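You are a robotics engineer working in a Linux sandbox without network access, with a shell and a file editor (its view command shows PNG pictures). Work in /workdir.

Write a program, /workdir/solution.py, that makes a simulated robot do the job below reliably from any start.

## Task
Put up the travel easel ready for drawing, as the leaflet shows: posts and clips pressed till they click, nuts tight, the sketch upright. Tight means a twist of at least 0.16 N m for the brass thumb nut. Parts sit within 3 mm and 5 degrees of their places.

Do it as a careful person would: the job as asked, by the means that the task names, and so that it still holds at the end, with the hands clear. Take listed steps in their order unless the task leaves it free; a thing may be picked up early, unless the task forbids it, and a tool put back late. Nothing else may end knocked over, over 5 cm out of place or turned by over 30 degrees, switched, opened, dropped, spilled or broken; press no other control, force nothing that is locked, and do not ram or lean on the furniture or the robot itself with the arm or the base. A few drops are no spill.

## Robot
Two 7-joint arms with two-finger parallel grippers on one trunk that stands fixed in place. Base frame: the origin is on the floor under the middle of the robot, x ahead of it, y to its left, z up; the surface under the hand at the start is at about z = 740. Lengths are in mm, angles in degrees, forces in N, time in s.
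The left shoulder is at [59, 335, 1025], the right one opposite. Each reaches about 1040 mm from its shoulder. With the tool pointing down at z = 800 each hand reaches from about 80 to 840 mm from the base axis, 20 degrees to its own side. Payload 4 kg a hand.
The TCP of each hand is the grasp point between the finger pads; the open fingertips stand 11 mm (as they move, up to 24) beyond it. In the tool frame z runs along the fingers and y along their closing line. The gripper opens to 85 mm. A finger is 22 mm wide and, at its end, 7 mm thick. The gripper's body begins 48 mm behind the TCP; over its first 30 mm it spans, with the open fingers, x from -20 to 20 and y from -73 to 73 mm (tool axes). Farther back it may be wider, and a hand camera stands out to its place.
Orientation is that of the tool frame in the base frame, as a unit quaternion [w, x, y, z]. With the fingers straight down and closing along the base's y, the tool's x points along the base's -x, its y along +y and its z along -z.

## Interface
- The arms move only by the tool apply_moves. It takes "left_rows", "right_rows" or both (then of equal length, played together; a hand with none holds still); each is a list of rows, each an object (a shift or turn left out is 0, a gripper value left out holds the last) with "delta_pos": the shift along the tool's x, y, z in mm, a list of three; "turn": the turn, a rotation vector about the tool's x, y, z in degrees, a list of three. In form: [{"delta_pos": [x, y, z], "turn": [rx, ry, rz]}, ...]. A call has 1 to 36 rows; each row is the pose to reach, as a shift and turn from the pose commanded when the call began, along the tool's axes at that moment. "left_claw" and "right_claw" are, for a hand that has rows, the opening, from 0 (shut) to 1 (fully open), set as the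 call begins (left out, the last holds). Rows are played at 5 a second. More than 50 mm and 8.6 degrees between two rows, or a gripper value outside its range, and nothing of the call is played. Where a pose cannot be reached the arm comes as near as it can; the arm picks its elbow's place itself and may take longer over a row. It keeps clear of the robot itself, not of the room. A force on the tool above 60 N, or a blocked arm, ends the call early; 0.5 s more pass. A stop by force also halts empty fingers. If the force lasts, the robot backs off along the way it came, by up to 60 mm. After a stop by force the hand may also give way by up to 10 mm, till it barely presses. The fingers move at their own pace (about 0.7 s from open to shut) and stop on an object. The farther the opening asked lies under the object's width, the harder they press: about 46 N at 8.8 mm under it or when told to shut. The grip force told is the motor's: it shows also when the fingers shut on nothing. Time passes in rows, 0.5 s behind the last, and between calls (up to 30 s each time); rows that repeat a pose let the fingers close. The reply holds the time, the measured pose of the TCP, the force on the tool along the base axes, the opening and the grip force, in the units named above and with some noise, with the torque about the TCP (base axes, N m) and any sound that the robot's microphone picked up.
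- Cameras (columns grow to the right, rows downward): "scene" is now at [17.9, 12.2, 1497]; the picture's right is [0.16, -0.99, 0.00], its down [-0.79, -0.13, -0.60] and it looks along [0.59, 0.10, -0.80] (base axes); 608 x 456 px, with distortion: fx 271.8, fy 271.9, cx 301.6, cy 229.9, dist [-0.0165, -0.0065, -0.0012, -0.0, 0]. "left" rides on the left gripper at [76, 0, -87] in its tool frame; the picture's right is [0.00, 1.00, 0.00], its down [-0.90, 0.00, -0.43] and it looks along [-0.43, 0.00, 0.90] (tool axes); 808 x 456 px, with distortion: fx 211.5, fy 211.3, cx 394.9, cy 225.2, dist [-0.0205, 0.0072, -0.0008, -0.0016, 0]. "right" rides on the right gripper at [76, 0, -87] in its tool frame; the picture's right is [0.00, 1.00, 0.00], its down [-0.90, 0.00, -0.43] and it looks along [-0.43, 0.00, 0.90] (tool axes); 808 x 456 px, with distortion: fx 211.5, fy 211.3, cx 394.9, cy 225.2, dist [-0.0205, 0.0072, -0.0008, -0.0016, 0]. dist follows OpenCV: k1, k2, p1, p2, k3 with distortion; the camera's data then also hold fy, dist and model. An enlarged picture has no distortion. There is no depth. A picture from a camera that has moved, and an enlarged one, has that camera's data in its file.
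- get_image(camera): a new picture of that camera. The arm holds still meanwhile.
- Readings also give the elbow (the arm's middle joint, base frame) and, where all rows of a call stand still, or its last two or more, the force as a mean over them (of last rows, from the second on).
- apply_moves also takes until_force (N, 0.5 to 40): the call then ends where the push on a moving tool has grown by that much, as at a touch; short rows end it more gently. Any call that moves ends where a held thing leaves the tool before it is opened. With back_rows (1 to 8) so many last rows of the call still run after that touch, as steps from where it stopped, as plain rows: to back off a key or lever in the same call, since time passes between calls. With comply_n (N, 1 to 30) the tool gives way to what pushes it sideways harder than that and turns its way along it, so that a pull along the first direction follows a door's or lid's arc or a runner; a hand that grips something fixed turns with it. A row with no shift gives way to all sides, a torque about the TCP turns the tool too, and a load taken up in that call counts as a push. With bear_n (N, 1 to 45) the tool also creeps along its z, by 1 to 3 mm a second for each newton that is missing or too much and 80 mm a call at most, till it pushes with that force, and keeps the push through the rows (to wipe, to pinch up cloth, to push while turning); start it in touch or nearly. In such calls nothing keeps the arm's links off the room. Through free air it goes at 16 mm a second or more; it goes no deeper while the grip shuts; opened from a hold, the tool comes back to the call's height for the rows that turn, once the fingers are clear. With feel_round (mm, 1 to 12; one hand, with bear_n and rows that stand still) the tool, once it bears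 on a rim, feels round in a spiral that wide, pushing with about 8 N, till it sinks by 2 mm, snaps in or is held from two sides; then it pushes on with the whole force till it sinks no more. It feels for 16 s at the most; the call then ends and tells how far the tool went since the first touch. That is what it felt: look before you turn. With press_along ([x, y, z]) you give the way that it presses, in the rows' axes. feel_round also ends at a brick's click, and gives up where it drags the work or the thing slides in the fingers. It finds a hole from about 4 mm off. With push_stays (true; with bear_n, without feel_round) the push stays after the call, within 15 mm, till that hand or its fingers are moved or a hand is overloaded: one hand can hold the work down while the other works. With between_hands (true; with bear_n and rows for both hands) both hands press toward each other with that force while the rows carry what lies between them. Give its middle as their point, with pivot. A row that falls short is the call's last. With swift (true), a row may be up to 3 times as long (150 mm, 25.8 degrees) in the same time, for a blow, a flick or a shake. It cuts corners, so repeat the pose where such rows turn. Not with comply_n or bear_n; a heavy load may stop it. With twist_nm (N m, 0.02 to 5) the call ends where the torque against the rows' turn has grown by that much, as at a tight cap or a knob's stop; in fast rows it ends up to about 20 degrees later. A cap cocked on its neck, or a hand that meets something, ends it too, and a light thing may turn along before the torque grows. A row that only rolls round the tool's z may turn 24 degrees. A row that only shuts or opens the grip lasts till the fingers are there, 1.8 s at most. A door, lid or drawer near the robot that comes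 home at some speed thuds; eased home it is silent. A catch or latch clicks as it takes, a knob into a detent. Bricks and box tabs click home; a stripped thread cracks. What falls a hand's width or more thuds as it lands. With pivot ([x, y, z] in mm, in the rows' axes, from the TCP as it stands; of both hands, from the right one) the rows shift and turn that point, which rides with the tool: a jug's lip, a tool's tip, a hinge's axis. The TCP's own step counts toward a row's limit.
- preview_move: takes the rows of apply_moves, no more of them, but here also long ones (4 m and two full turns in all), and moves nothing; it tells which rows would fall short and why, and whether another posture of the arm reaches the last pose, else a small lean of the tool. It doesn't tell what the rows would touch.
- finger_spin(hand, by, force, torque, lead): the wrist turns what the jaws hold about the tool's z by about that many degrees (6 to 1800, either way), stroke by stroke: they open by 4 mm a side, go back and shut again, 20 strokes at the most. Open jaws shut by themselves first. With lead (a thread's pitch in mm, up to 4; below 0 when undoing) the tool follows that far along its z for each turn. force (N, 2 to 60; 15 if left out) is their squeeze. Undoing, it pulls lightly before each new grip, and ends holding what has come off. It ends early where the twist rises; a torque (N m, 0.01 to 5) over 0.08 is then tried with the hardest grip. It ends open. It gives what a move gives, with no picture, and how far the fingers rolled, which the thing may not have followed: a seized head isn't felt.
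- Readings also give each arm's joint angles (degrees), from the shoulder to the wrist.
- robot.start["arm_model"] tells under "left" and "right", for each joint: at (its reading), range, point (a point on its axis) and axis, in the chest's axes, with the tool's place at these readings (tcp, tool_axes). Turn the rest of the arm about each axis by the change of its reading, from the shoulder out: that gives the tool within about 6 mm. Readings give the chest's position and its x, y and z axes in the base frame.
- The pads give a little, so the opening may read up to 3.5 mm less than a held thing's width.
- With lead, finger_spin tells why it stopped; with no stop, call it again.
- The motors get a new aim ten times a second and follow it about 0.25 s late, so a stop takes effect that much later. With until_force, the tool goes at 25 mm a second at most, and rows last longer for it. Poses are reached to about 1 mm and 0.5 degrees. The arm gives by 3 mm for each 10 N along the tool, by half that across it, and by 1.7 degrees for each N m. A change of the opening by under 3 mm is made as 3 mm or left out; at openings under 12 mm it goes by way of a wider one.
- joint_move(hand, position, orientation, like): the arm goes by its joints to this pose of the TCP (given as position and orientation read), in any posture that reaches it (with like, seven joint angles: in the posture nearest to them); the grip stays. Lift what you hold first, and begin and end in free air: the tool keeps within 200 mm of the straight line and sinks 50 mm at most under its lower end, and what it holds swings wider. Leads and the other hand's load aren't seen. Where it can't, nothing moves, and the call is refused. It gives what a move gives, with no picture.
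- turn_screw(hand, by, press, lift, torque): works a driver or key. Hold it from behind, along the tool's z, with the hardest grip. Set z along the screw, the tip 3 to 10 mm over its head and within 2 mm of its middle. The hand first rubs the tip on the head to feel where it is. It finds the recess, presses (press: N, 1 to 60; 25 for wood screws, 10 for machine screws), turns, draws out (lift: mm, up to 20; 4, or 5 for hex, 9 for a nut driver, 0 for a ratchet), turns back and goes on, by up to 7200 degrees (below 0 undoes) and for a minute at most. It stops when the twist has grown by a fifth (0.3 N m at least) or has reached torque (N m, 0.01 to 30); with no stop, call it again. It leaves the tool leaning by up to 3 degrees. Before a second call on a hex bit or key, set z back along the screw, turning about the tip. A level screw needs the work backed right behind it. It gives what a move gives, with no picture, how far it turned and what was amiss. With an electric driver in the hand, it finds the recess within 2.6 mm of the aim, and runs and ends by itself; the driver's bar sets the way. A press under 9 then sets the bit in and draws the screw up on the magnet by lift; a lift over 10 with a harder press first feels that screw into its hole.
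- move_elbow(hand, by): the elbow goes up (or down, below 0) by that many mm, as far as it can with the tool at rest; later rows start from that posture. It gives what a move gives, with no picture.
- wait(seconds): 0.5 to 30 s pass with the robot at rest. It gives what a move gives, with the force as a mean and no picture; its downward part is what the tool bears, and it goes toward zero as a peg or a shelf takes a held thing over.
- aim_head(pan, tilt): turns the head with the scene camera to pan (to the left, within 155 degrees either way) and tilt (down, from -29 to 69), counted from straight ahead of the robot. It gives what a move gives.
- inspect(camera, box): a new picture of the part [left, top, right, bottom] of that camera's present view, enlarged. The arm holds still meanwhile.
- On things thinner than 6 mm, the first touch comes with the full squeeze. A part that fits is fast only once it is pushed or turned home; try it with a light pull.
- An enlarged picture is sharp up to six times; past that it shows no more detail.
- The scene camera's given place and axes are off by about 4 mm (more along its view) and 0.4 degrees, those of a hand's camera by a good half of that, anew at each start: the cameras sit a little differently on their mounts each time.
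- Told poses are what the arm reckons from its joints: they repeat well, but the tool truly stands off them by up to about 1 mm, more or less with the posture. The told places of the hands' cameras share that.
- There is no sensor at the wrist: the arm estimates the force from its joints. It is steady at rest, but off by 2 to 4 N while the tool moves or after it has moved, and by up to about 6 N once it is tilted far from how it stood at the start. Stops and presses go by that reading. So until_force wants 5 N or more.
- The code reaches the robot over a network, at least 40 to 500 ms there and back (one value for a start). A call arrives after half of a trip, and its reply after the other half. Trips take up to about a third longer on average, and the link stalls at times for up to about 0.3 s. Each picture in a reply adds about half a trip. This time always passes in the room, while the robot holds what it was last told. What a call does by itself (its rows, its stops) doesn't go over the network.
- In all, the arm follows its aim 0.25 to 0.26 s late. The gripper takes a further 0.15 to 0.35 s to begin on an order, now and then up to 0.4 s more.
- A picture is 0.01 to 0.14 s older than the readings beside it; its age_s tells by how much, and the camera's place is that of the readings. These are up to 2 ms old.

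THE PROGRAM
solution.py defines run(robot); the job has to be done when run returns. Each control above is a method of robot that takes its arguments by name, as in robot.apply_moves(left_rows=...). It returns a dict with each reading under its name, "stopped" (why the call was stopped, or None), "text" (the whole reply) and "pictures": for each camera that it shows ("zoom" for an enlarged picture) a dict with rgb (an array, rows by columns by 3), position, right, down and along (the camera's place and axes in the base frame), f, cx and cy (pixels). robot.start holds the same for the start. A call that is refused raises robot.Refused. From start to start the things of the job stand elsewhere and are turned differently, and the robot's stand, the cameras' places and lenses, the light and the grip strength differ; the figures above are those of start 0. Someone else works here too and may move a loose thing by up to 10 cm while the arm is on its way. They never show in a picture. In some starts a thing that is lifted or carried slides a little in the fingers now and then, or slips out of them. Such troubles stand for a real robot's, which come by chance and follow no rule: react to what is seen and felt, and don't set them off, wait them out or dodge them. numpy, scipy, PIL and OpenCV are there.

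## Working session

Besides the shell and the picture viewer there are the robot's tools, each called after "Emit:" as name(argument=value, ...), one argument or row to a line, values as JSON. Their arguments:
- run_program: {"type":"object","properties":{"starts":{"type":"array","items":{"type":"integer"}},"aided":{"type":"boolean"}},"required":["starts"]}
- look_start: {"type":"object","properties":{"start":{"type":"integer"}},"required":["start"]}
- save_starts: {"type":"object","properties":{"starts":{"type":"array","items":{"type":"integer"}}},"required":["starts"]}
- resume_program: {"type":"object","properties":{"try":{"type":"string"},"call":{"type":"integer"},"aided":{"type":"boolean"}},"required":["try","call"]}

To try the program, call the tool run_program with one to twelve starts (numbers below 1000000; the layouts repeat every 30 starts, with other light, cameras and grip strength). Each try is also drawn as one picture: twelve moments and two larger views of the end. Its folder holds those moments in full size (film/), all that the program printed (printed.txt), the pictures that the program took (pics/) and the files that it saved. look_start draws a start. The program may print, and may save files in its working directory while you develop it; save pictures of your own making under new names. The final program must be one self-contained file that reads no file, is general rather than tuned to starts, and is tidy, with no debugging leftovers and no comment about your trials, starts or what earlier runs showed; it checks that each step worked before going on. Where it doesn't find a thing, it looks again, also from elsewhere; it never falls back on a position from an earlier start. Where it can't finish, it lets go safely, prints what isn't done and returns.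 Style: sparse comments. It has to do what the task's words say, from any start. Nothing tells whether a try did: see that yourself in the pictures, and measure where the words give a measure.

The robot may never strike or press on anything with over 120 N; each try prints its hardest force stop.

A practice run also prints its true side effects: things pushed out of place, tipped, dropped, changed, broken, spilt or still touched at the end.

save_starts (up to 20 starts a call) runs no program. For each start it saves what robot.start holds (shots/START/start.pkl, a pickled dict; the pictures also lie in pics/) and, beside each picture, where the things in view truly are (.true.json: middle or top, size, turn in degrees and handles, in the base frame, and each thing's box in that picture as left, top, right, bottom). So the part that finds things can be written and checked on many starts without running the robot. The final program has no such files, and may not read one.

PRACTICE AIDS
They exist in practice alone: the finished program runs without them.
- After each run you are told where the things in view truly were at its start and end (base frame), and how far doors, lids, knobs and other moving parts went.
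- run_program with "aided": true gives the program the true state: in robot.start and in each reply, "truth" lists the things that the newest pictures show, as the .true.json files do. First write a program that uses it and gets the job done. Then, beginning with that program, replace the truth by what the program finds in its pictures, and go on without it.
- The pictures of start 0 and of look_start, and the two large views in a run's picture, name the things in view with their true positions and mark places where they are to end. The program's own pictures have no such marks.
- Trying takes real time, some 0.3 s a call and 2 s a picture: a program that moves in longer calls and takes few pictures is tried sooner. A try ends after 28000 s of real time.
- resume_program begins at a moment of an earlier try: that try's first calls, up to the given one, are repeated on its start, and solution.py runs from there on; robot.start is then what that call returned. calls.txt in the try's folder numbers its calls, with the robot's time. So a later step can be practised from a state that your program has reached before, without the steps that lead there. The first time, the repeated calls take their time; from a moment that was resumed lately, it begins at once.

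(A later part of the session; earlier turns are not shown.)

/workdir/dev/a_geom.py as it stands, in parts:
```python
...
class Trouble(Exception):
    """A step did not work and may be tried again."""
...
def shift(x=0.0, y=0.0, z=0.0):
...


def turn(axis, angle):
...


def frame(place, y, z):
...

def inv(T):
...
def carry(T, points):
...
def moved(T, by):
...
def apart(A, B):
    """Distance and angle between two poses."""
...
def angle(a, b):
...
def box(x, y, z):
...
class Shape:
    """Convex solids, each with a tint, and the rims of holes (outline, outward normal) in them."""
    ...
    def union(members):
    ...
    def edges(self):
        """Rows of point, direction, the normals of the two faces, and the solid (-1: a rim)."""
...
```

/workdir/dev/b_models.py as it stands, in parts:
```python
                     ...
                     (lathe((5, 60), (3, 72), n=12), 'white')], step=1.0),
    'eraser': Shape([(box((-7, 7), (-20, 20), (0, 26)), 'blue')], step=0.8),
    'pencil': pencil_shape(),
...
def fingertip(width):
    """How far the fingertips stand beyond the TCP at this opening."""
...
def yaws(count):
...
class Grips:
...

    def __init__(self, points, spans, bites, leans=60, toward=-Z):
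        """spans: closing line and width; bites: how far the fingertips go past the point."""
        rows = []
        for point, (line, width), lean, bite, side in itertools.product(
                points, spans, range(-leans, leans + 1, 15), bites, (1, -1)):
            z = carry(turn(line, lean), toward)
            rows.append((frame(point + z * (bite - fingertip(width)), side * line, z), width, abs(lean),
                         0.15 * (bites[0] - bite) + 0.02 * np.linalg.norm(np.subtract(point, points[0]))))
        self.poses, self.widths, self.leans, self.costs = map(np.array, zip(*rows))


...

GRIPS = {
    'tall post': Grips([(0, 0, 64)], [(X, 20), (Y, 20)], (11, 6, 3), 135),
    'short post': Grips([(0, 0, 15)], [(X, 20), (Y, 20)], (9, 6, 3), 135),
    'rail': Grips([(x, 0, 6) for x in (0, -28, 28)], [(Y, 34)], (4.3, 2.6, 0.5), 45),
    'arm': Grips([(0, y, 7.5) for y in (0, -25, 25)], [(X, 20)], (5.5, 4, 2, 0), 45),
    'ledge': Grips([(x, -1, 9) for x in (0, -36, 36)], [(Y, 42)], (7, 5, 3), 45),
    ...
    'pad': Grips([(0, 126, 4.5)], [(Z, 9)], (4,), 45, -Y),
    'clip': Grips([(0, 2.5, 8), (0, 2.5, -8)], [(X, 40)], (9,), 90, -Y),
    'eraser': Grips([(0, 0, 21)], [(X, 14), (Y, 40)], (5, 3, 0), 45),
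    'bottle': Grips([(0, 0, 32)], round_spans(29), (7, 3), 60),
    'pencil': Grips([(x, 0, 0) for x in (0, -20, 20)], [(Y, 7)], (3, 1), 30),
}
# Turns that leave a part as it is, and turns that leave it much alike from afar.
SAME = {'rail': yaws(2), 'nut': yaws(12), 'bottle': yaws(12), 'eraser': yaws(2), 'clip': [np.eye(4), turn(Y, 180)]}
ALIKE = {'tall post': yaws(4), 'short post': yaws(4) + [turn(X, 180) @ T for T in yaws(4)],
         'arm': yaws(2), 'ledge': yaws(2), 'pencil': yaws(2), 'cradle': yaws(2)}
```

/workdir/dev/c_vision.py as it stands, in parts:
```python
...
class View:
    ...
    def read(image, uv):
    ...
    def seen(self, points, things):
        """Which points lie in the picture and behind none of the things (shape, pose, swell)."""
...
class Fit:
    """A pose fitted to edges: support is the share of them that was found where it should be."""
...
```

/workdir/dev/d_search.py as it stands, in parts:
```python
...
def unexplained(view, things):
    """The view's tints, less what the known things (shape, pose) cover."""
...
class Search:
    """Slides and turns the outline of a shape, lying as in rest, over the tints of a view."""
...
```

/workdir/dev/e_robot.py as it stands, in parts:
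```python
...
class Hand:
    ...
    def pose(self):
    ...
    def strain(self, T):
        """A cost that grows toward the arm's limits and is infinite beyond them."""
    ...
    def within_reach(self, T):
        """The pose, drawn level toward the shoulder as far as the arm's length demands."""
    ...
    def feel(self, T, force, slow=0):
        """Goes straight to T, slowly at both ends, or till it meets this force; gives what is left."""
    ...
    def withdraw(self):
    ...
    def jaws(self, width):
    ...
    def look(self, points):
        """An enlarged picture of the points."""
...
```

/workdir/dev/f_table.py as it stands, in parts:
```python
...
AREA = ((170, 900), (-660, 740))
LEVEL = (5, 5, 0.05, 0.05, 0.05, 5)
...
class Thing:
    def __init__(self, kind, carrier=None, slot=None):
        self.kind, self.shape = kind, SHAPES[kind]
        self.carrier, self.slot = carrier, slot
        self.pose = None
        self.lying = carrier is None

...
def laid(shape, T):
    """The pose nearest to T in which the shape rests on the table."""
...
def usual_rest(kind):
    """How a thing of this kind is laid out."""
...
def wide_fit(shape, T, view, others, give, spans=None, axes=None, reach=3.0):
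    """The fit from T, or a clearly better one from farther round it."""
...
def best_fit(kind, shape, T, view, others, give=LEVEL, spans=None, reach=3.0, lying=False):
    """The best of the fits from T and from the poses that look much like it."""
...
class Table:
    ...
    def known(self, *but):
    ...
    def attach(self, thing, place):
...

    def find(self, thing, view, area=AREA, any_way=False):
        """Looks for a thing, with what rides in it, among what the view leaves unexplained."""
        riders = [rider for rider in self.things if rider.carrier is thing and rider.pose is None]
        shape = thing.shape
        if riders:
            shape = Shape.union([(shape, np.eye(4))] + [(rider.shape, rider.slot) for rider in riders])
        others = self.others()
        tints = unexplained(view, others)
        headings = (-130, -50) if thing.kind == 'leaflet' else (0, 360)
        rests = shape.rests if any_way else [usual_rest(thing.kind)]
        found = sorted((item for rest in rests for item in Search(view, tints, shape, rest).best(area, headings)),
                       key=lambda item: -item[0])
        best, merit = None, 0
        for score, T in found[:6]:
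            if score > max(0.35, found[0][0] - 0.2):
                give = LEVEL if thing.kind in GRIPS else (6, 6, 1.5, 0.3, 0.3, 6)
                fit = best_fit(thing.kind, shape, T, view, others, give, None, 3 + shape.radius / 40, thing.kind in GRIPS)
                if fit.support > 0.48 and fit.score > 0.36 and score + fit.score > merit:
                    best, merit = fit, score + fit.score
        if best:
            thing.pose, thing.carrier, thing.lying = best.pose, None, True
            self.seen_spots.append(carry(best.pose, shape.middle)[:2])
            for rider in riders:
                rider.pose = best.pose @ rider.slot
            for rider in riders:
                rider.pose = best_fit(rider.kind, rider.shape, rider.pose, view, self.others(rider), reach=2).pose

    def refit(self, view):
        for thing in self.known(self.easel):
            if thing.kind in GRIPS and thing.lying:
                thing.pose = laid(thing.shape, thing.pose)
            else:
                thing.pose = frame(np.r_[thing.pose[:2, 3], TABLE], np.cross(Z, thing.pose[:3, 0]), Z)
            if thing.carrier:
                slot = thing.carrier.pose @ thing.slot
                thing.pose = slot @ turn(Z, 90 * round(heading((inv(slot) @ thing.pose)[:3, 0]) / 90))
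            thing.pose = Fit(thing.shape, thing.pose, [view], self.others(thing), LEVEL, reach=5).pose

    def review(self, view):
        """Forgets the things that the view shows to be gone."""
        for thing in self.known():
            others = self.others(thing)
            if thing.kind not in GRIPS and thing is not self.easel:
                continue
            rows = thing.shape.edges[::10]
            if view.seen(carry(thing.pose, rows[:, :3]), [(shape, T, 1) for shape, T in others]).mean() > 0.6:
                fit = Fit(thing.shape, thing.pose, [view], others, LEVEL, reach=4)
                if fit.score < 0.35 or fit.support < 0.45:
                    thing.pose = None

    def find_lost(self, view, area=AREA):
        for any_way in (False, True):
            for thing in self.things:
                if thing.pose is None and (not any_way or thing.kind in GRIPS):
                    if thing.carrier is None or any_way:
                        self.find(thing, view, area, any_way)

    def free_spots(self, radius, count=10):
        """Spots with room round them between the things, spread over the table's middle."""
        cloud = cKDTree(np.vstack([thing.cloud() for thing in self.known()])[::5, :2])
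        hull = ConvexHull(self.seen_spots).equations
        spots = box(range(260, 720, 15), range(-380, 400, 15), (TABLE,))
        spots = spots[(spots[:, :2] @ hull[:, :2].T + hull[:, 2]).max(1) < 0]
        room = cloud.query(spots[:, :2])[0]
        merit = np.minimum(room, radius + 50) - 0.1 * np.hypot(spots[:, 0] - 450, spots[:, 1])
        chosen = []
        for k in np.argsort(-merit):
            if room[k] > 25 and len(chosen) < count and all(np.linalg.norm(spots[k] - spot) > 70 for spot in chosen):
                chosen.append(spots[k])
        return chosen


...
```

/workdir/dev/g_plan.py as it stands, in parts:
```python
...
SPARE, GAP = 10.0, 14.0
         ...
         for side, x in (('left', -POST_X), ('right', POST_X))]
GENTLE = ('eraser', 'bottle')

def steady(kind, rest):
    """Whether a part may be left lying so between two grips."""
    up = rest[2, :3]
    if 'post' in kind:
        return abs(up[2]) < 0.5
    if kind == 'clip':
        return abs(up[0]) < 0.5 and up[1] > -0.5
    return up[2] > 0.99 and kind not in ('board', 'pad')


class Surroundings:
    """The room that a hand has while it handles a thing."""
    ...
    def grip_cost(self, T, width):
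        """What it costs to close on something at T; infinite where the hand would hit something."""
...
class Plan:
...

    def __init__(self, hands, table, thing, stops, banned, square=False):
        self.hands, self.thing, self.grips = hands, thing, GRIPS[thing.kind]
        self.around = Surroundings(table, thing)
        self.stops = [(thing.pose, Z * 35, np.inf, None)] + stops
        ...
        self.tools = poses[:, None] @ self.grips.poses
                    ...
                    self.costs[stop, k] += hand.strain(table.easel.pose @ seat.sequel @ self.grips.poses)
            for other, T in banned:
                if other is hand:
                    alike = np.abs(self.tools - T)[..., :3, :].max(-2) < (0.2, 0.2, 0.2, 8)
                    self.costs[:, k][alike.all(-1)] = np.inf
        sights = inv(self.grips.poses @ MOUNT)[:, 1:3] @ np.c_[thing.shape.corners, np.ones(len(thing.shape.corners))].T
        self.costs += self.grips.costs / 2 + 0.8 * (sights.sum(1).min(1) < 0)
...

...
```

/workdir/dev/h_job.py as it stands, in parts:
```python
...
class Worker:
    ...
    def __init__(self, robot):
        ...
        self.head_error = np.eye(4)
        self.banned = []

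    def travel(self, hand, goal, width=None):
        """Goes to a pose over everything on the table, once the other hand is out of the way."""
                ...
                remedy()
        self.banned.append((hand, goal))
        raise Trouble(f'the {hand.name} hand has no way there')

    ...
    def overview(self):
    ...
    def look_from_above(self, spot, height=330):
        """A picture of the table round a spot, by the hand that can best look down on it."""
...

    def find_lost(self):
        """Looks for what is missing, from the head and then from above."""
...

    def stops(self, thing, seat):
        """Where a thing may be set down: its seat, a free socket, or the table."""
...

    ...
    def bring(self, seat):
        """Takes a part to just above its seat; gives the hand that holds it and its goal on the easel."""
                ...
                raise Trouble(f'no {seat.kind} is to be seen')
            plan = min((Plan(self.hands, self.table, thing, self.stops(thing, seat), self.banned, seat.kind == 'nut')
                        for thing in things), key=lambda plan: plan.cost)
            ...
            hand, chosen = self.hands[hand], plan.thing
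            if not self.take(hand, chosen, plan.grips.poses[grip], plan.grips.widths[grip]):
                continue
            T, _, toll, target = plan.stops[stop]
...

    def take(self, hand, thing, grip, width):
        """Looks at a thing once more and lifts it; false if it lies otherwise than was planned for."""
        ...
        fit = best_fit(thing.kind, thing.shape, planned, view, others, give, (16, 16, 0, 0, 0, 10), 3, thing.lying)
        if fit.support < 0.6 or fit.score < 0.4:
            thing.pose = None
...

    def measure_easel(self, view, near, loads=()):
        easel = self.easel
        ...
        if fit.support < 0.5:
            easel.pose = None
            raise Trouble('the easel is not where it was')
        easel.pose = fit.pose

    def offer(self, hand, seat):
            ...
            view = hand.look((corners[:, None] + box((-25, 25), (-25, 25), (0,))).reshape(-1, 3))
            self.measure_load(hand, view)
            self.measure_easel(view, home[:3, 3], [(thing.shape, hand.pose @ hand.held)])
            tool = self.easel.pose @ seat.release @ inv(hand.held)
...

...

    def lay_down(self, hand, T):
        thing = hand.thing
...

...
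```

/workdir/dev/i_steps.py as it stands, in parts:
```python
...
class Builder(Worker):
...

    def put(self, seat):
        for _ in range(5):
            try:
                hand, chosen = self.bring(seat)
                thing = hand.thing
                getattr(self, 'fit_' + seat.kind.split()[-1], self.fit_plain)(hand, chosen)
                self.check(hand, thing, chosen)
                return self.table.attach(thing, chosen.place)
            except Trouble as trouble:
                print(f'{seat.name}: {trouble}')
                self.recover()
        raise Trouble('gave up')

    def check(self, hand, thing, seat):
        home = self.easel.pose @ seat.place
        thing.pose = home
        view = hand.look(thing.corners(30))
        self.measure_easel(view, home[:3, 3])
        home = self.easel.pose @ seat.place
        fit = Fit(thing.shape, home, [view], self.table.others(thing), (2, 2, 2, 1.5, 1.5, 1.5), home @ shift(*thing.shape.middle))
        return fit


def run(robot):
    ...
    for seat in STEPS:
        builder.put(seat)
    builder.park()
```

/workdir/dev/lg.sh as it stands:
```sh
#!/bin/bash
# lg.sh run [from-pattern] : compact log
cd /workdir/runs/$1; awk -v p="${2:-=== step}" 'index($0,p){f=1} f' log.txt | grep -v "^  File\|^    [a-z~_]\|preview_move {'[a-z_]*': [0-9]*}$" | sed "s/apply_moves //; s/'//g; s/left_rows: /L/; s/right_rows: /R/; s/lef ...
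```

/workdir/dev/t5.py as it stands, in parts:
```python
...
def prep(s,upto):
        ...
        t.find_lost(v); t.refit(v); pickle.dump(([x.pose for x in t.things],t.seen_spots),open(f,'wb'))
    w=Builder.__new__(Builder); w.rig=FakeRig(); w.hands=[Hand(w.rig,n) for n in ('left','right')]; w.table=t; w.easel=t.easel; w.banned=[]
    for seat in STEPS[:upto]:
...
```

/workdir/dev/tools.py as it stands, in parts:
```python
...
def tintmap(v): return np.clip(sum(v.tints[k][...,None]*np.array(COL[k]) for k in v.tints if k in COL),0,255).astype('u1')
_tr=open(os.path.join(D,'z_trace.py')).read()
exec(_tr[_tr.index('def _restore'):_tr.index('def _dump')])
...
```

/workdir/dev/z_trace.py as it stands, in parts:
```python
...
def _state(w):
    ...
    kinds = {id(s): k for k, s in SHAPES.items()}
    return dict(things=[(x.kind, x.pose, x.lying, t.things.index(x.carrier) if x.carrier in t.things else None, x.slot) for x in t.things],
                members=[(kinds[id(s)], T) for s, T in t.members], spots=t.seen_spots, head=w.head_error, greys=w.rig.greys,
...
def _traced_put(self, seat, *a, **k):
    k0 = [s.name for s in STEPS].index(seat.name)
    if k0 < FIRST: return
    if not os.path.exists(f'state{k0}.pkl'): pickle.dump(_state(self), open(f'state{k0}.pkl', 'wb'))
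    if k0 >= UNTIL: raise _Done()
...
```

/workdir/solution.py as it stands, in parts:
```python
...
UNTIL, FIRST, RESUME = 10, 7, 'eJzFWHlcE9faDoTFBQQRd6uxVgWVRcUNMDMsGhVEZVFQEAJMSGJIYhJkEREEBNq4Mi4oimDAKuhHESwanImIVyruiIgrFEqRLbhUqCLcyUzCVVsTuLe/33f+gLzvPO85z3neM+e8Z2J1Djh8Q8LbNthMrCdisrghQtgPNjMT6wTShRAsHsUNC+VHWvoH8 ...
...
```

View /tmp/a.png

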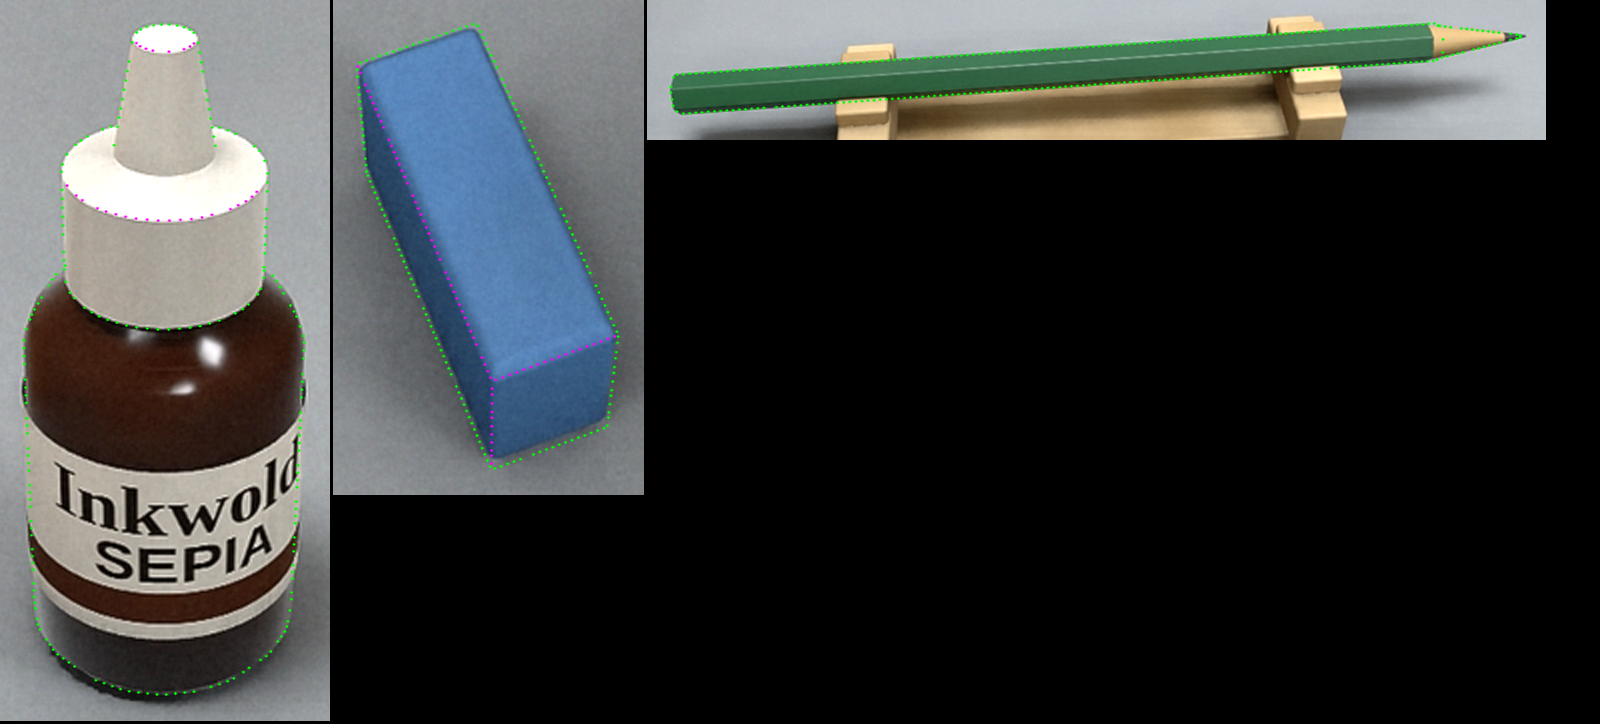

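```bash
cd /workdir/dev && cat > ed.py <<'E'
def sub(f,a,b,n=1):
    s=open(f).read(); assert s.count(a)>=1,(f,a); open(f,'w').write(s.replace(a,b,n))
def between(f,a,b,new):
    s=open(f).read(); i=s.index(a); j=s.index(b,i) if b else len(s); open(f,'w').write(s[:i]+new+s[j:])
E
python3 - <<'E'
from ed import *
sub('b_models.py',"""Shape([(box((-7, 7), (-20, 20), (0, 26)), 'blue')], step=0.8)""",
"""Shape([(np.vstack([box((-7, 7), (-19, 19), (1, 25)), box((-6, 6), (-20, 20), (1, 25)),
                                box((-6, 6), (-19, 19), (0, 26))]), 'blue')], step=0.8)""")
sub('b_models.py',"[(X, 40)], (9,), 90, -Y)","[(X, 40)], (7.5,), 90, -Y)")
between('b_models.py','    def __init__(self, points, spans, bites','        self.poses, self.widths','''    def __init__(self, points, spans, bites, leans=60, toward=-Z, rolls=(np.eye(4),)):
        """spans: closing line and width; bites: how far the fingertips go past the point."""
        rows = []
        for point, (line, width), lean, bite, side, roll in itertools.product(
                points, spans, range(-leans, leans + 1, 15), bites, (1, -1), rolls):
            z = carry(turn(line, lean), toward)
            rows.append((roll @ frame(point + z * (bite - fingertip(width)), side * line, z), width, abs(lean),
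                         0.15 * (bites[0] - bite) + 0.02 * np.linalg.norm(np.subtract(point, points[0]))))
''')
sub('b_models.py',"GRIPS = {","PENCIL_ROLLS = [turn(X, roll) for roll in (0, -30, 30, -60, 60)]\nGRIPS = {")
sub('b_models.py',"[(Y, 7)], (3, 1), 30),","[(Y, 7)], (3, 1.5), 30, rolls=PENCIL_ROLLS),")
sub('b_models.py',"""SAME = {'rail': yaws(2), 'nut': yaws(12), 'bottle': yaws(12), 'eraser': yaws(2), 'clip': [np.eye(4), turn(Y, 180)]}""",
"""SAME = {'rail': yaws(2), 'nut': yaws(12), 'bottle': yaws(12), 'eraser': yaws(2),
        'clip': [np.eye(4), turn(Y, 180)], 'pencil': PENCIL_ROLLS}""")

sub('f_table.py',"        self.pose = None\n        self.lying","        self.pose = self.last = None\n        self.lying")
between('f_table.py','    def find(self','    def refit','''    def riders(self, thing):
        return [rider for rider in self.things if rider.carrier is thing]

    def forget(self, thing):
        thing = thing.carrier or thing
        for member in [thing] + self.riders(thing):
            if member.pose is not None:
                member.last, member.pose = member.pose, None

    def find(self, thing, view, area=AREA, any_way=False):
        """Looks for a thing, with what rides in it, where it last was and among what is unexplained."""
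        riders, shape, others = self.riders(thing), thing.shape, self.others()
        if riders:
            shape = Shape.union([(shape, np.eye(4))] + [(rider.shape, rider.slot) for rider in riders])
        part = thing.kind in GRIPS
        give, best, merit = LEVEL if part else (6, 6, 1.5, 0.3, 0.3, 6), None, 0.88
        if thing.last is not None and not any_way:
            fit = wide_fit(shape, thing.last, view, others, give, (8, 8, 0, 0, 0, 5))
            best = fit if fit.support > 0.6 and fit.score > 0.45 else None
        if best is None:
            tints = unexplained(view, others)
            headings = (-130, -50) if thing.kind == 'leaflet' else (0, 360)
            rests = shape.rests if any_way else [usual_rest(thing.kind)]
            found = sorted((item for rest in rests for item in Search(view, tints, shape, rest).best(area, headings)),
                           key=lambda item: -item[0])
            for score, T in found[:6]:
                if score > max(0.35, found[0][0] - 0.2):
                    fit = best_fit(thing.kind, shape, T, view, others, give, None, 3 + shape.radius / 40, part)
                    if fit.support > 0.4 and fit.score > 0.28 and score + fit.score > merit:
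                        best, merit, thing.lying = fit, score + fit.score, True
        if best:
            thing.pose = best.pose
            self.seen_spots.append(carry(best.pose, shape.middle)[:2])
            for rider in riders:
                rider.pose = best.pose @ rider.slot
            for rider in riders:
                rider.pose = best_fit(rider.kind, rider.shape, rider.pose, view, self.others(rider), reach=2).pose

''')
between('f_table.py','    def review(self','    def free_spots','''    def review(self, view):
        """Forgets the things that the view shows to be gone."""
        for thing in self.known():
            if thing.pose is not None and (thing.kind in GRIPS or thing is self.easel):
                others = self.others(thing)
                points = carry(thing.pose, thing.shape.edges[::10, :3])
                if view.seen(points, [(shape, T, 1) for shape, T in others]).mean() > 0.6:
                    fit = Fit(thing.shape, thing.pose, [view], others, LEVEL, reach=4)
                    if fit.score < 0.28 or fit.support < 0.4:
                        self.forget(thing)

    def find_lost(self, view, area=AREA):
        for any_way in (False, True):
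            for thing in self.things:
                if thing.pose is None and thing.carrier is None and (thing.kind in GRIPS or not any_way):
                    self.find(thing, view, area, any_way)

    def lacks(self, kind):
        """The things that are needed for a part of this kind and have not been found."""
        parts = [thing for thing in self.things if thing.kind == kind]
        if any(part.pose is not None for part in parts):
            parts = []
        return [thing for thing in [self.easel] + parts if thing.pose is None]

''')
sub('g_plan.py','''            for other, T in banned:
                if other is hand:
                    alike = np.abs(self.tools - T)[..., :3, :].max(-2) < (0.2, 0.2, 0.2, 8)
                    self.costs[:, k][alike.all(-1)] = np.inf
''','''            for other, grip in failed:
                self.costs[:, k] += 1.5 * (other is hand) * (np.abs(self.grips.poses - grip)[:, :3, :3].max((1, 2)) < 0.1)
''')
sub('g_plan.py',"stops, banned, square","stops, failed, square")
sub('g_plan.py',"GENTLE = ('eraser', 'bottle')","GENTLE, ROUND, SHEETS = ('eraser', 'bottle'), ('nut', 'bottle'), ('board', 'pad')")
sub('g_plan.py',"kind not in ('board', 'pad')","kind not in SHEETS")
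sub('h_job.py',"self.banned = []","self.failed, self.tried = [], None")
sub('h_job.py',"        self.banned.append((hand, goal))\n","")
between('h_job.py','    def find_lost(self','    def stops(','''    def find_lost(self, kind):
        """Looks for what is missing, from the head and then from above."""
        view = self.overview()
        self.table.review(view)
        self.table.find_lost(view)
        spots = [thing.last[:2, 3] for thing in self.table.lacks(kind) if thing.last is not None]
        for spot in spots + list(itertools.product((640, 360), (-420, -140, 140, 420))):
            if self.table.lacks(kind):
                view = self.look_from_above(spot)
                self.table.find_lost(view, np.add.outer(spot, (-170, 170)))

''')
sub('h_job.py',"self.stops(thing, seat), self.banned,","self.stops(thing, seat), self.failed,")
sub('h_job.py','''            if not self.take(hand, chosen, plan.grips.poses[grip], plan.grips.widths[grip]):
''','''            self.tried = hand, plan.grips.poses[grip]
            if not self.take(hand, chosen, plan.grips.poses[grip], plan.grips.widths[grip]):
''')
between('h_job.py','        if fit.support < 0.6 or fit.score < 0.4:','    def measure_easel','''        if fit.support < 0.55 or fit.score < 0.4:
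            self.table.forget(thing)
            raise Trouble(f'the {thing.kind} is not where it was')
        thing.pose = laid(thing.shape, fit.pose) if thing.lying else fit.pose
        if thing.kind in ROUND and angle(fit.pose[:3, 2], Z) < 5:
            thing.pose = frame(thing.pose[:3, 3], planned[:3, 1], thing.pose[:3, 2])
        T = thing.pose @ grip
        around = Surroundings(self.table, thing)
        if max(apart(thing.pose, planned)) > 12 or np.isinf(around.grip_cost(T, width) + hand.strain(T)):
            return False
        hand.line(T @ shift(z=-32), width + SPARE, step=12)
        if hand.feel(T, 9) < 2.5:
            hand.jaws(width - 4 if thing.kind in GENTLE else 0)
        if abs(hand.width - width + 1) > 3.5:
            hand.jaws(max(hand.width, width) + SPARE)
            hand.withdraw()
            self.table.forget(thing)
            raise Trouble(f'the {thing.kind} did not come between the fingers')
        hand.thing, hand.held = thing, inv(hand.pose) @ thing.pose
        hand.held[1, 3] -= carry(hand.held, grip[:3, 3])[1]
        thing.last, thing.pose, thing.carrier = thing.pose, None, None
        hand.line(hand.within_reach(moved(hand.pose, Z * 35)), step=9)
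        return True

    def measure_load(self, hand, view):
        """Finds how the part sits in the hand; false if the view does not show it."""
        thing, tool = hand.thing, hand.pose
        fit = wide_fit(thing.shape, tool @ hand.held, view, self.table.others(),
                       (1.2, 0.4, 1.2, 0.4, 0.8, 0.4), (9, 0, 9, 0, 15, 0), tool)
        if fit.support > 0.5:
            hand.held = inv(tool) @ fit.pose
        return fit.support > 0.5

''')
sub('h_job.py',"            easel.pose = None\n","            self.table.forget(easel)\n")
sub('h_job.py','''            self.measure_load(hand, view)
''','''            if not self.measure_load(hand, view) and not self.failed:
                raise Trouble(f'the {thing.kind} is not in the hand as it was taken')
''')
between('h_job.py','    def lay_down(',None,'''    def lay_down(self, hand, T, height=GAP):
        thing = hand.thing
        self.travel(hand, moved(T, Z * height) @ inv(hand.held))
        self.measure_load(hand, hand.look(carry(hand.pose @ hand.held, thing.shape.corners * 1.6)))
        hand.line(moved(T, Z * (height - 6)) @ inv(hand.held))
        hand.feel(moved(T, -Z * 1.5) @ inv(hand.held), 6)

    def let_go(self, hand, lying=False):
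        thing, T = hand.thing, hand.pose @ hand.held
        hand.jaws(hand.width + SPARE)
        thing.pose, thing.lying = laid(thing.shape, T) if lying else T, lying
        hand.thing = None
        hand.withdraw()

    def empty_hands(self):
        """Puts back what a hand still holds."""
        for hand in self.hands:
            if hand.thing and hand.width < 3:
                hand.thing = None
            if hand.thing:
                self.lay_down(hand, hand.thing.last, 35)
                self.let_go(hand, hand.thing.lying)
''')
between('i_steps.py','    def put(self','    def check(','''    def put(self, seat):
        self.failed = []
        for attempt in range(6):
            self.tried = None
            try:
                if attempt or self.table.lacks(seat.kind):
                    self.empty_hands()
                    self.find_lost(seat.kind)
                hand, chosen = self.bring(seat)
                thing = hand.thing
                getattr(self, 'fit_' + seat.kind.split()[-1], self.fit_plain)(hand, chosen)
                self.check(hand, thing, chosen)
                self.table.attach(thing, chosen.place)
                return True
            except Trouble as trouble:
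                print(f'{seat.name}: {trouble}')
                self.failed += [self.tried] if self.tried else []
        return False

''')
sub('i_steps.py','''        builder.put(seat)
''','''        if not builder.put(seat):
            break
    builder.empty_hands()
''')
sub('z_trace.py',"    if k0 < FIRST: return\n","    if k0 < FIRST: return True\n")
sub('z_trace.py',"(x.kind, x.pose, x.lying,","(x.kind, x.pose, x.lying,")
sub('tools.py',"w.banned=[]","w.failed=[]")
sub('t4.py',"w.banned=[]","w.failed=[]")
sub('t5.py',"w.banned=[]","w.failed=[]")
E
for s in 1 9 11 ; do python3 t4.py $s | grep -v "post\|rail\|arm\|ledge\|nut"; done; python3 build.py dev 12 018_start1 9
```

```text
find 24 []
the board 1.8 0.4s [(0, 1, 'L', 45, 1.1, 0.7)]
the pad 0.7 0.4s [(0, 1, 'L', 30, 0.3, 0.3)]
the left clip 7.0 0.5s [(0, 161, 'R', 45, 2.1, 0.8), (161, 1, 'L', 75, 0.5, 0.1)]
the right clip 7.0 0.5s [(0, 161, 'R', 45, 2.1, 0.8), (161, 1, 'L', 90, 0.0, 0.6)]
the eraser 0.0 0.7s [(0, 1, 'R', 0, 0.0, 0.0)]
the bottle 0.0 0.6s [(0, 4, 'R', 0, 0.0, 0.0)]
the pencil 0.6 0.8s [(0, 1, 'L', 0, 0.3, 0.3)]
find 24 []
the board 1.8 0.4s [(0, 1, 'L', 15, 0.9, 0.9)]
the pad 0.3 0.4s [(0, 1, 'L', 15, 0.1, 0.1)]
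the left clip 2.7 0.5s [(0, 1, 'L', 60, 1.9, 0.8)]
the right clip 7.6 0.7s [(0, 210, 'R', 30, 1.5, 2.0), (210, 2, 'L', 90, 0.2, 0.4)]
the eraser 0.5 0.5s [(0, 1, 'R', 15, 0.2, 0.2)]
the bottle 0.1 0.6s [(0, 5, 'L', 15, 0.1, 0.1)]
the pencil 0.2 0.7s [(0, 1, 'L', 0, 0.1, 0.1)]
find 22 []
the board 1.8 0.4s [(0, 1, 'L', 15, 0.9, 0.9)]
the pad 0.2 0.4s [(0, 1, 'L', 15, 0.1, 0.1)]
the left clip 5.3 0.5s [(0, 103, 'R', 0, 0.0, 0.0), (103, 1, 'L', 60, 1.3, 0.5)]
the right clip 5.7 0.4s [(0, 131, 'R', 30, 0.5, 1.5), (131, 1, 'R', 90, 0.0, 0.2)]
the eraser 0.0 0.7s [(0, 1, 'R', 0, 0.0, 0.0)]
the bottle 0.4 0.6s [(0, 9, 'R', 15, 0.4, 0.1)]
the pencil 0.7 0.8s [(0, 2, 'R', 0, 0.6, 0.1)]
resume 018_start1 call 188
1797 lines
```

Emit:
resume_program(
  try="018_start1",
  call=188,
)

```text
start 1: the program ran to its end; ended at 721 s after 98 calls; force stops 0; side effects: none; picture: runs/019_start1/film.png
truly, at the start (base frame, mm): travel easel base middle [650.0, 108.0, 751.0], turned -83.0 degrees; easel cross rail middle [629.0, 322.0, 746.0], turned 0.0 degrees; sloping easel arm middle [654.0, -96.0, 762.0], turned -91.0 degrees; sloping easel arm middle [615.0, -354.0, 762.0], turned -157.0 degrees; easel ledge middle [714.0, 399.0, 752.0], turned -5.0 degrees; notched plywood board middle [597.0, 537.0, 824.0], turned -8.0 degrees; spiral drawing pad middle [588.0, 483.0, 820.0], turned -8.0 degrees; green drafting pencil middle [495.0, 162.0, 756.0], turned -104.0 degrees; blue gum eraser middle [441.0, -288.0, 753.0], turned -151.0 degrees; sealed sepia bottle middle [448.0, -159.0, 776.0], turned -24.0 degrees; short easel post middle [428.0, -8.0, 750.0], turned -45.0 degrees; short easel post middle [503.0, -298.0, 750.0], turned -118.0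 degrees; tall easel post middle [608.0, -179.0, 804.0], turned -14.0 degrees; tall easel post middle [654.0, -191.0, 804.0], turned -104.0 degrees; brass thumb nut middle [497.0, -69.0, 746.0], turned -153.0 degrees; brass thumb nut middle [426.0, -85.0, 746.0], turned -165.0 degrees
truly, at the end (base frame, mm): 
the pad: the left hand stopped short: None
the pad: the pad cannot be gripped
the pad: the pad cannot be gripped
the pad: the pad cannot be gripped
the pad: the pad cannot be gripped
the pad: the pad cannot be gripped
on easel: 11, calls 286, real 483 s
```

```bash
cd /workdir/dev && ./lg.sh 019_start1 "=== step" 300 | head -120
```

```text
=== step 9 the right nut call 188 real 85
> put the right nut
   plan nut at [426. -85. 740.] cost 0.2 0.1s [(0, 1, L, 0, 0.0, 0.2)]
> take left nut  
   #189 preview_move {R25} | right hand would fall short: row 23, 24, 25 (row 23: joint 4, 6 at its end (1 is at the shoulder); short by 11.0 mm and 1.0 degrees; no clear posture reaches the last pose from here; it does with the tool turned by [-5.0, -29.0, 5.0] degrees about the base axes)
   #190 preview_move {R27} | right hand would fall short: row 25, 26, 27 (row 25: joint 4, 6 at its end (1 is at the shoulder); short by 14.0 mm and 1.0 degrees; no clear posture reaches the last pose from here; it does with the tool turned by [-5.0, -29.0, 5.0] degrees about the base axes)
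   #191 preview_move {R28} | right hand would fall short: row 26, 27, 28 (row 26: joint 4, 6 at its end (1 is at the shoulder); short by 17.0 mm and 1.0 degrees; no clear posture reaches the last pose from here; it does with the tool turned by [-5.0, -29.0, 5.0] degrees about the base axes)
   #192 preview_move {R25} | right hand would fall short: row 23, 24, 25 (row 23: joint 4, 6 at its end (1 is at the shoulder); short by 11.0 mm and 1.0 degrees; no clear posture reaches the last pose from here; it does with the tool turned by [-5.0, -29.0, 5.0] degrees about the base axes)
   #193 preview_move {R27} | right hand would fall short: row 25, 26, 27 (row 25: joint 4, 6 at its end (1 is at the shoulder); short by 14.0 mm and 1.0 degrees; no clear posture reaches the last pose from here; it does with the tool turned by [-5.0, -29.0, 5.0] degrees about the base axes)
   #194 preview_move {R28} | right hand would fall short: row 26, 27, 28 (row 26: joint 4, 6 at its end (1 is at the shoulder); short by 17.0 mm and 1.0 degrees; no clear posture reaches the last pose from here; it does with the tool turned by [-5.0, -29.0, 5.0] degrees about the base axes)
   #195 {R4} t408 p[505.7,259.8,1018.7] F[0.3,-1.6,0.3] w44.4 g0.1 j[57,56,-20,29,39,84,1]
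   #196 joint_move {hand: right, position: [290.0, -680.0, 1010.0], orientation: [-0.0, 0.97, -0.26, -0.0], like: [-56, 18, 0, 92, 0, 70, 26]} t414 p[289.9,-679.8,1010.0] F[1.6,-0.6,0.5] w44.4 g0.1 j[-57,17,-1,93,0,70,27]
   #198 {R3, claw: 1.0} t417 p[290.3,-680.2,1010.2] F[-0.1,0.5,0.0] w85.2 g0.1 j[-58,17,-1,93,0,70,26]
   #200 {L21, claw: 1.0} t422 p[425.7,-85.1,836.2] F[0.6,0.3,1.7] w85.2 g0.2 j[42,46,-12,80,11,56,-27]
   #201 {L2, claw: 1.0} t423 p[426.5,-85.1,837.2] F[0.8,0.6,0.9] w85.2 g0.0 j[42,45,-12,80,11,56,-27]
   #203 {L5, claw: 0.4} t425 p[425.6,-83.8,798.7] F[0.2,0.7,2.4] w34.0 g0.0 j[42,48,-12,82,11,51,-27]
   #204 {L13, until_force: 9} t429 p[425.8,-84.5,767.2] F[0.8,-0.4,2.4] w34.0 g0.1 j[42,51,-11,82,12,47,-28]
     feel left 0.4
   #205 {L1, claw: 0.0} t431 p[425.8,-84.6,767.3] F[0.8,-0.5,2.5] w24.0 g36.8 j[42,51,-11,82,12,47,-28]
   #206 {L5} t432 p[425.9,-84.6,801.9] F[0.8,-1.1,0.8] w24.0 g36.5 j[42,48,-12,81,11,52,-27]
     fits 0.95/0.94
     took True [-0.3  0.  27.3] r[-127.5 -127.     0.2]
   #208 {L12} t436 p[560.7,18.4,873.0] F[-0.1,-0.2,1.2] w24.0 g36.6 j[48,38,10,93,22,34,-64]
> measure_load left 
     fits 0.98/0.91
     held [-0.1  0.  27.6] r[-127.5 -126.9    0.4]
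> measure_easel   
     fits 0.89/0.98 0.89/0.98 0.36/0.94 0.33/0.97
     easel [644.  143.3 739.7] r[  0.1  -0.1 -83. ]
   #210 {L2} t438 p[565.2,17.5,863.3] F[-0.1,-0.6,1.5] w24.0 g37.1 j[48,39,11,93,21,33,-64]
   #211 {L8, until_force: 6} t440 p[569.9,18.0,855.9] F[-0.8,0.4,6.0] w24.0 g37.3 j[47,40,10,92,21,33,-63]
     feel left 1.4
   #212 finger_spin {hand: left, by: 1800, lead: 1, torque: 0.22} t506 p[570.9,17.6,854.6] F[1.2,0.4,1.0] w36.0 g0.1 j[19,46,-37,91,64,51,157] | fingers rolled: 970.0 / strokes: 6
   #213 finger_spin {hand: left, by: 1800, lead: 1, torque: 0.22} t578 p[571.5,18.4,853.6] F[2.2,0.5,1.8] w36.0 g0.1 j[18,46,-37,91,64,51,158] | fingers rolled: 900.0 / strokes: 6
   #214 finger_spin {hand: left, by: 1800, lead: 1, torque: 0.22} t617 p[571.3,17.5,852.4] F[0.0,-0.3,2.2] w36.0 g0.2 j[31,42,-15,91,46,41,51] STOP the twist at the wrist rose to the torque asked for | fingers rolled: 296.0 / strokes: 4 / stopped: the twist at the wrist rose to the torque asked for
> let_go left
   #215 {L1, claw: 0.54} t618 p[571.3,17.5,852.4] F[0.0,-0.3,2.3] w46.0 g0.1 j[31,42,-15,91,46,41,51]
   #216 {L6} t620 p[542.8,14.0,916.2] F[0.6,-0.1,1.7] w46.0 g0.1 j[31,35,-18,91,41,48,54]
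> check left nut the right nut
> measure_easel  
     fits 0.89/0.93 0.89/0.94 0.58/0.95 0.48/0.94
     easel [645.2 142.2 739.7] r[ -0.   -0.  -83.7]
     fits 0.89/0.93 0.89/0.94 0.58/0.95 0.48/0.94 0.97/0.97
     check [ 0.1  0.4 -0.  -0.4 -0.2  0. ] 0.97 0.97
=== step 10 the board call 217 real 363
> put the board
   plan board at [597. 535. 746.] cost 2.0 0.1s [(0, 1, L, 45, 1.3, 0.7)]
> take left board  
   #219 {L21, claw: 1.0} t627 p[534.7,541.0,944.3] F[-0.7,-0.1,0.6] w84.8 g0.0 j[-84,36,-58,119,-17,7,64]
   #221 {L4, claw: 0.19} t629 p[558.9,537.2,917.5] F[-0.5,-0.1,3.0] w15.6 g0.0 j[-77,40,-54,118,-16,2,64]
   #222 {L13, until_force: 9} t633 p[581.4,535.4,895.9] F[-0.8,-0.3,1.0] w15.6 g0.1 j[-71,43,-50,116,-16,-1,63]
     feel left 0.4
   #223 {L1, claw: 0.0} t634 p[581.3,534.9,896.0] F[-1.0,-1.7,1.0] w6.0 g36.1 j[-71,43,-50,116,-16,-1,63]
   #224 {L5} t636 p[581.4,535.8,930.9] F[-0.1,-0.4,-0.8] w6.0 g36.0 j[-72,38,-50,114,-17,5,61]
     fits 0.79/0.88 0.79/0.89 0.63/0.87 0.68/0.88
     took True [-95.5  -2.8 116.7] r[-85.  -35.2 -35.2]
> insert left the board
   #226 {L19} t641 p[627.8,154.8,998.2] F[-0.4,-0.6,-1.4] w6.0 g35.8 j[-28,56,-56,65,-3,71,70]
> measure_load left 
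     fits 0.88/0.83 0.88/0.83 0.78/0.84 0.70/0.84
     held [-96.   -3.  116.2] r[-84.9 -35.4 -35.2]
> measure_easel   
     fits 0.89/0.98 0.89/0.97 0.81/0.96 0.55/0.93
     easel [646.2 141.8 740. ] r[ -0.   -0.  -83.6]
   #228 {L2} t643 p[627.9,155.2,986.4] F[0.4,-1.6,-2.2] w6.0 g35.4 j[-28,57,-55,66,-3,70,70]
   #229 {L14, until_force: 8} t647 p[628.5,154.3,967.8] F[-0.9,-1.0,3.4] w6.0 g36.2 j[-28,58,-55,67,-3,68,71]
     feel left 2.9
   #230 {L1, claw: 0.26} t649 p[628.4,154.3,967.4] F[-0.3,-1.5,0.2] w22.0 g0.5 j[-28,58,-55,67,-3,68,71]
   #231 {L19, claw: 0.71} t653 p[712.4,163.2,888.8] F[-1.8,-0.9,0.2] w60.0 g0.1 j[-25,67,-53,60,3,58,83]
   #232 {L6} t655 p[706.1,212.4,937.9] F[0.3,-1.1,-1.2] w60.0 g0.0 j[-29,64,-54,58,2,66,84]
> check left board the board
> measure_easel  
     fits 0.96/0.95
     easel [644.6 141.8 740.1] r[ -0.    0.  -83.4]
     fits 0.96/0.95 0.82/1.00
     check [ 0.7 -0.7  0.4 -0.2 -0.1 -0.2] 0.82 1.0
=== step 11 the pad call 233 real 402
> put the pad
   plan pad at [591. 490. 746.] cost 0.7 0.0s [(0, 1, L, 30, 0.3, 0.3)]
> take left pad  
   #235 {L14, claw: 1.0} t660 p[544.9,491.0,951.8] F[0.1,-0.9,1.4] w84.8 g0.0 j[-53,22,-33,110,-9,25,40]
   #237 {L5, claw: 0.22} t663 p[563.0,486.9,917.6] F[0.8,0.2,2.2] w19.2 g0.0 j[-49,28,-30,110,-7,20,39]
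   #238 {L13, until_force: 9} t666 p[578.7,485.3,890.1] F[0.4,-0.5,2.6] w19.2 g0.0 j[-45,31,-27,110,-5,16,37]
     feel left 0.2
   #239 {L1, claw: 0.0} t668 p[578.7,485.0,890.2] F[0.0,-0.8,2.5] w9.2 g36.9 j[-45,31,-27,110,-5,16,37]
   #240 {L5} t670 p[578.2,485.3,924.7] F[-0.3,0.1,-1.3] w8.8 g36.6 j[-45,28,-28,108,-6,21,37]
     fits 0.89/0.47 0.63/0.47 0.64/0.47 0.86/0.47
     took True [-62.8  -4.3 130.2] r[-87.8 -23.3 -23.6]
> insert left the pad
   #242 {L18} t674 p[626.1,150.0,999.2] F[-0.4,-0.8,-1.3] w8.8 g36.9 j[-16,51,-45,56,1,80,64]
> measure_load left 
     fits 1.00/0.42
     held [-63.3  -4.2 130.3] r[-87.9 -23.6 -23.4]
> measure_easel   
     fits 0.94/0.97
     easel [644.8 141.4 739.9] r[  0.1   0.  -83.5]
   #244 {L2} t676 p[624.4,149.7,988.8] F[-0.9,0.1,-1.4] w8.8 g36.6 j[-16,52,-44,57,2,80,64]
   #245 {L15, until_force: 8} t680 p[624.8,148.9,968.5] F[-0.7,1.1,2.9] w8.8 g36.9 j[-16,53,-46,59,3,77,64]
     feel left 2.4
   #246 {L1, claw: 0.26} t682 p[624.9,148.9,968.4] F[0.1,0.7,0.2] w22.4 g0.3 j[-16,53,-46,59,3,77,64]
   #247 {L19, claw: 0.71} t688 p[700.7,155.6,902.1] F[-3.3,-0.3,15.9] w60.4 g7.8 j[-16,58,-44,60,8,61,72]
   #248 {L3} t690 p[701.6,155.4,901.0] F[-0.3,-3.2,26.9] w62.4 g12.4 j[-15,59,-44,59,8,62,72]
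> find_lost 
   #250 {L21, claw: 1.0} t695 p[289.5,684.3,1001.1] F[0.6,0.0,1.1] w84.8 g0.1 j[-62,18,-7,93,4,69,24]
   #251 {L2} t696 p[290.8,679.8,1010.5] F[0.9,0.1,1.3] w84.8 g0.0 j[-62,17,-7,93,2,70,24]
   #252 aim_head {pan: 4, tilt: 53}
   plan pad at [593. 135. 823.] cost inf 0.0s []
> find_lost 
   #259 aim_head {pan: 4, tilt: 53}
   plan pad at [593. 135. 823.] cost inf 0.0s []
> find_lost 
   #266 aim_head {pan: 4, tilt: 53}
   plan pad at [593. 135. 823.] cost inf 0.0s []
> find_lost 
   #273 aim_head {pan: 4, tilt: 53}
   plan pad at [593. 135. 823.] cost inf 0.0s []
> find_lost 
   #280 aim_head {pan: 4, tilt: 53}
   plan pad at [593. 135. 823.] cost inf 0.0s []
```

```bash
cd /workdir/dev && ls ../runs/019_start1/v*; python3 mont.py /tmp/a.png 2 1 1 ../runs/019_start1/v0{220,227,233,236,243}*.jpg ../runs/019_start1/pics/$(ls ../runs/019_start1/pics | grep zoom.png | sort -n | tail -5 | head -1)
```

```text
../runs/019_start1/v0202_pre.jpg
../runs/019_start1/v0209_easel.jpg
../runs/019_start1/v0217_easel.jpg
../runs/019_start1/v0220_pre.jpg
../runs/019_start1/v0227_easel.jpg
../runs/019_start1/v0233_easel.jpg
../runs/019_start1/v0236_pre.jpg
../runs/019_start1/v0243_easel.jpg
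```

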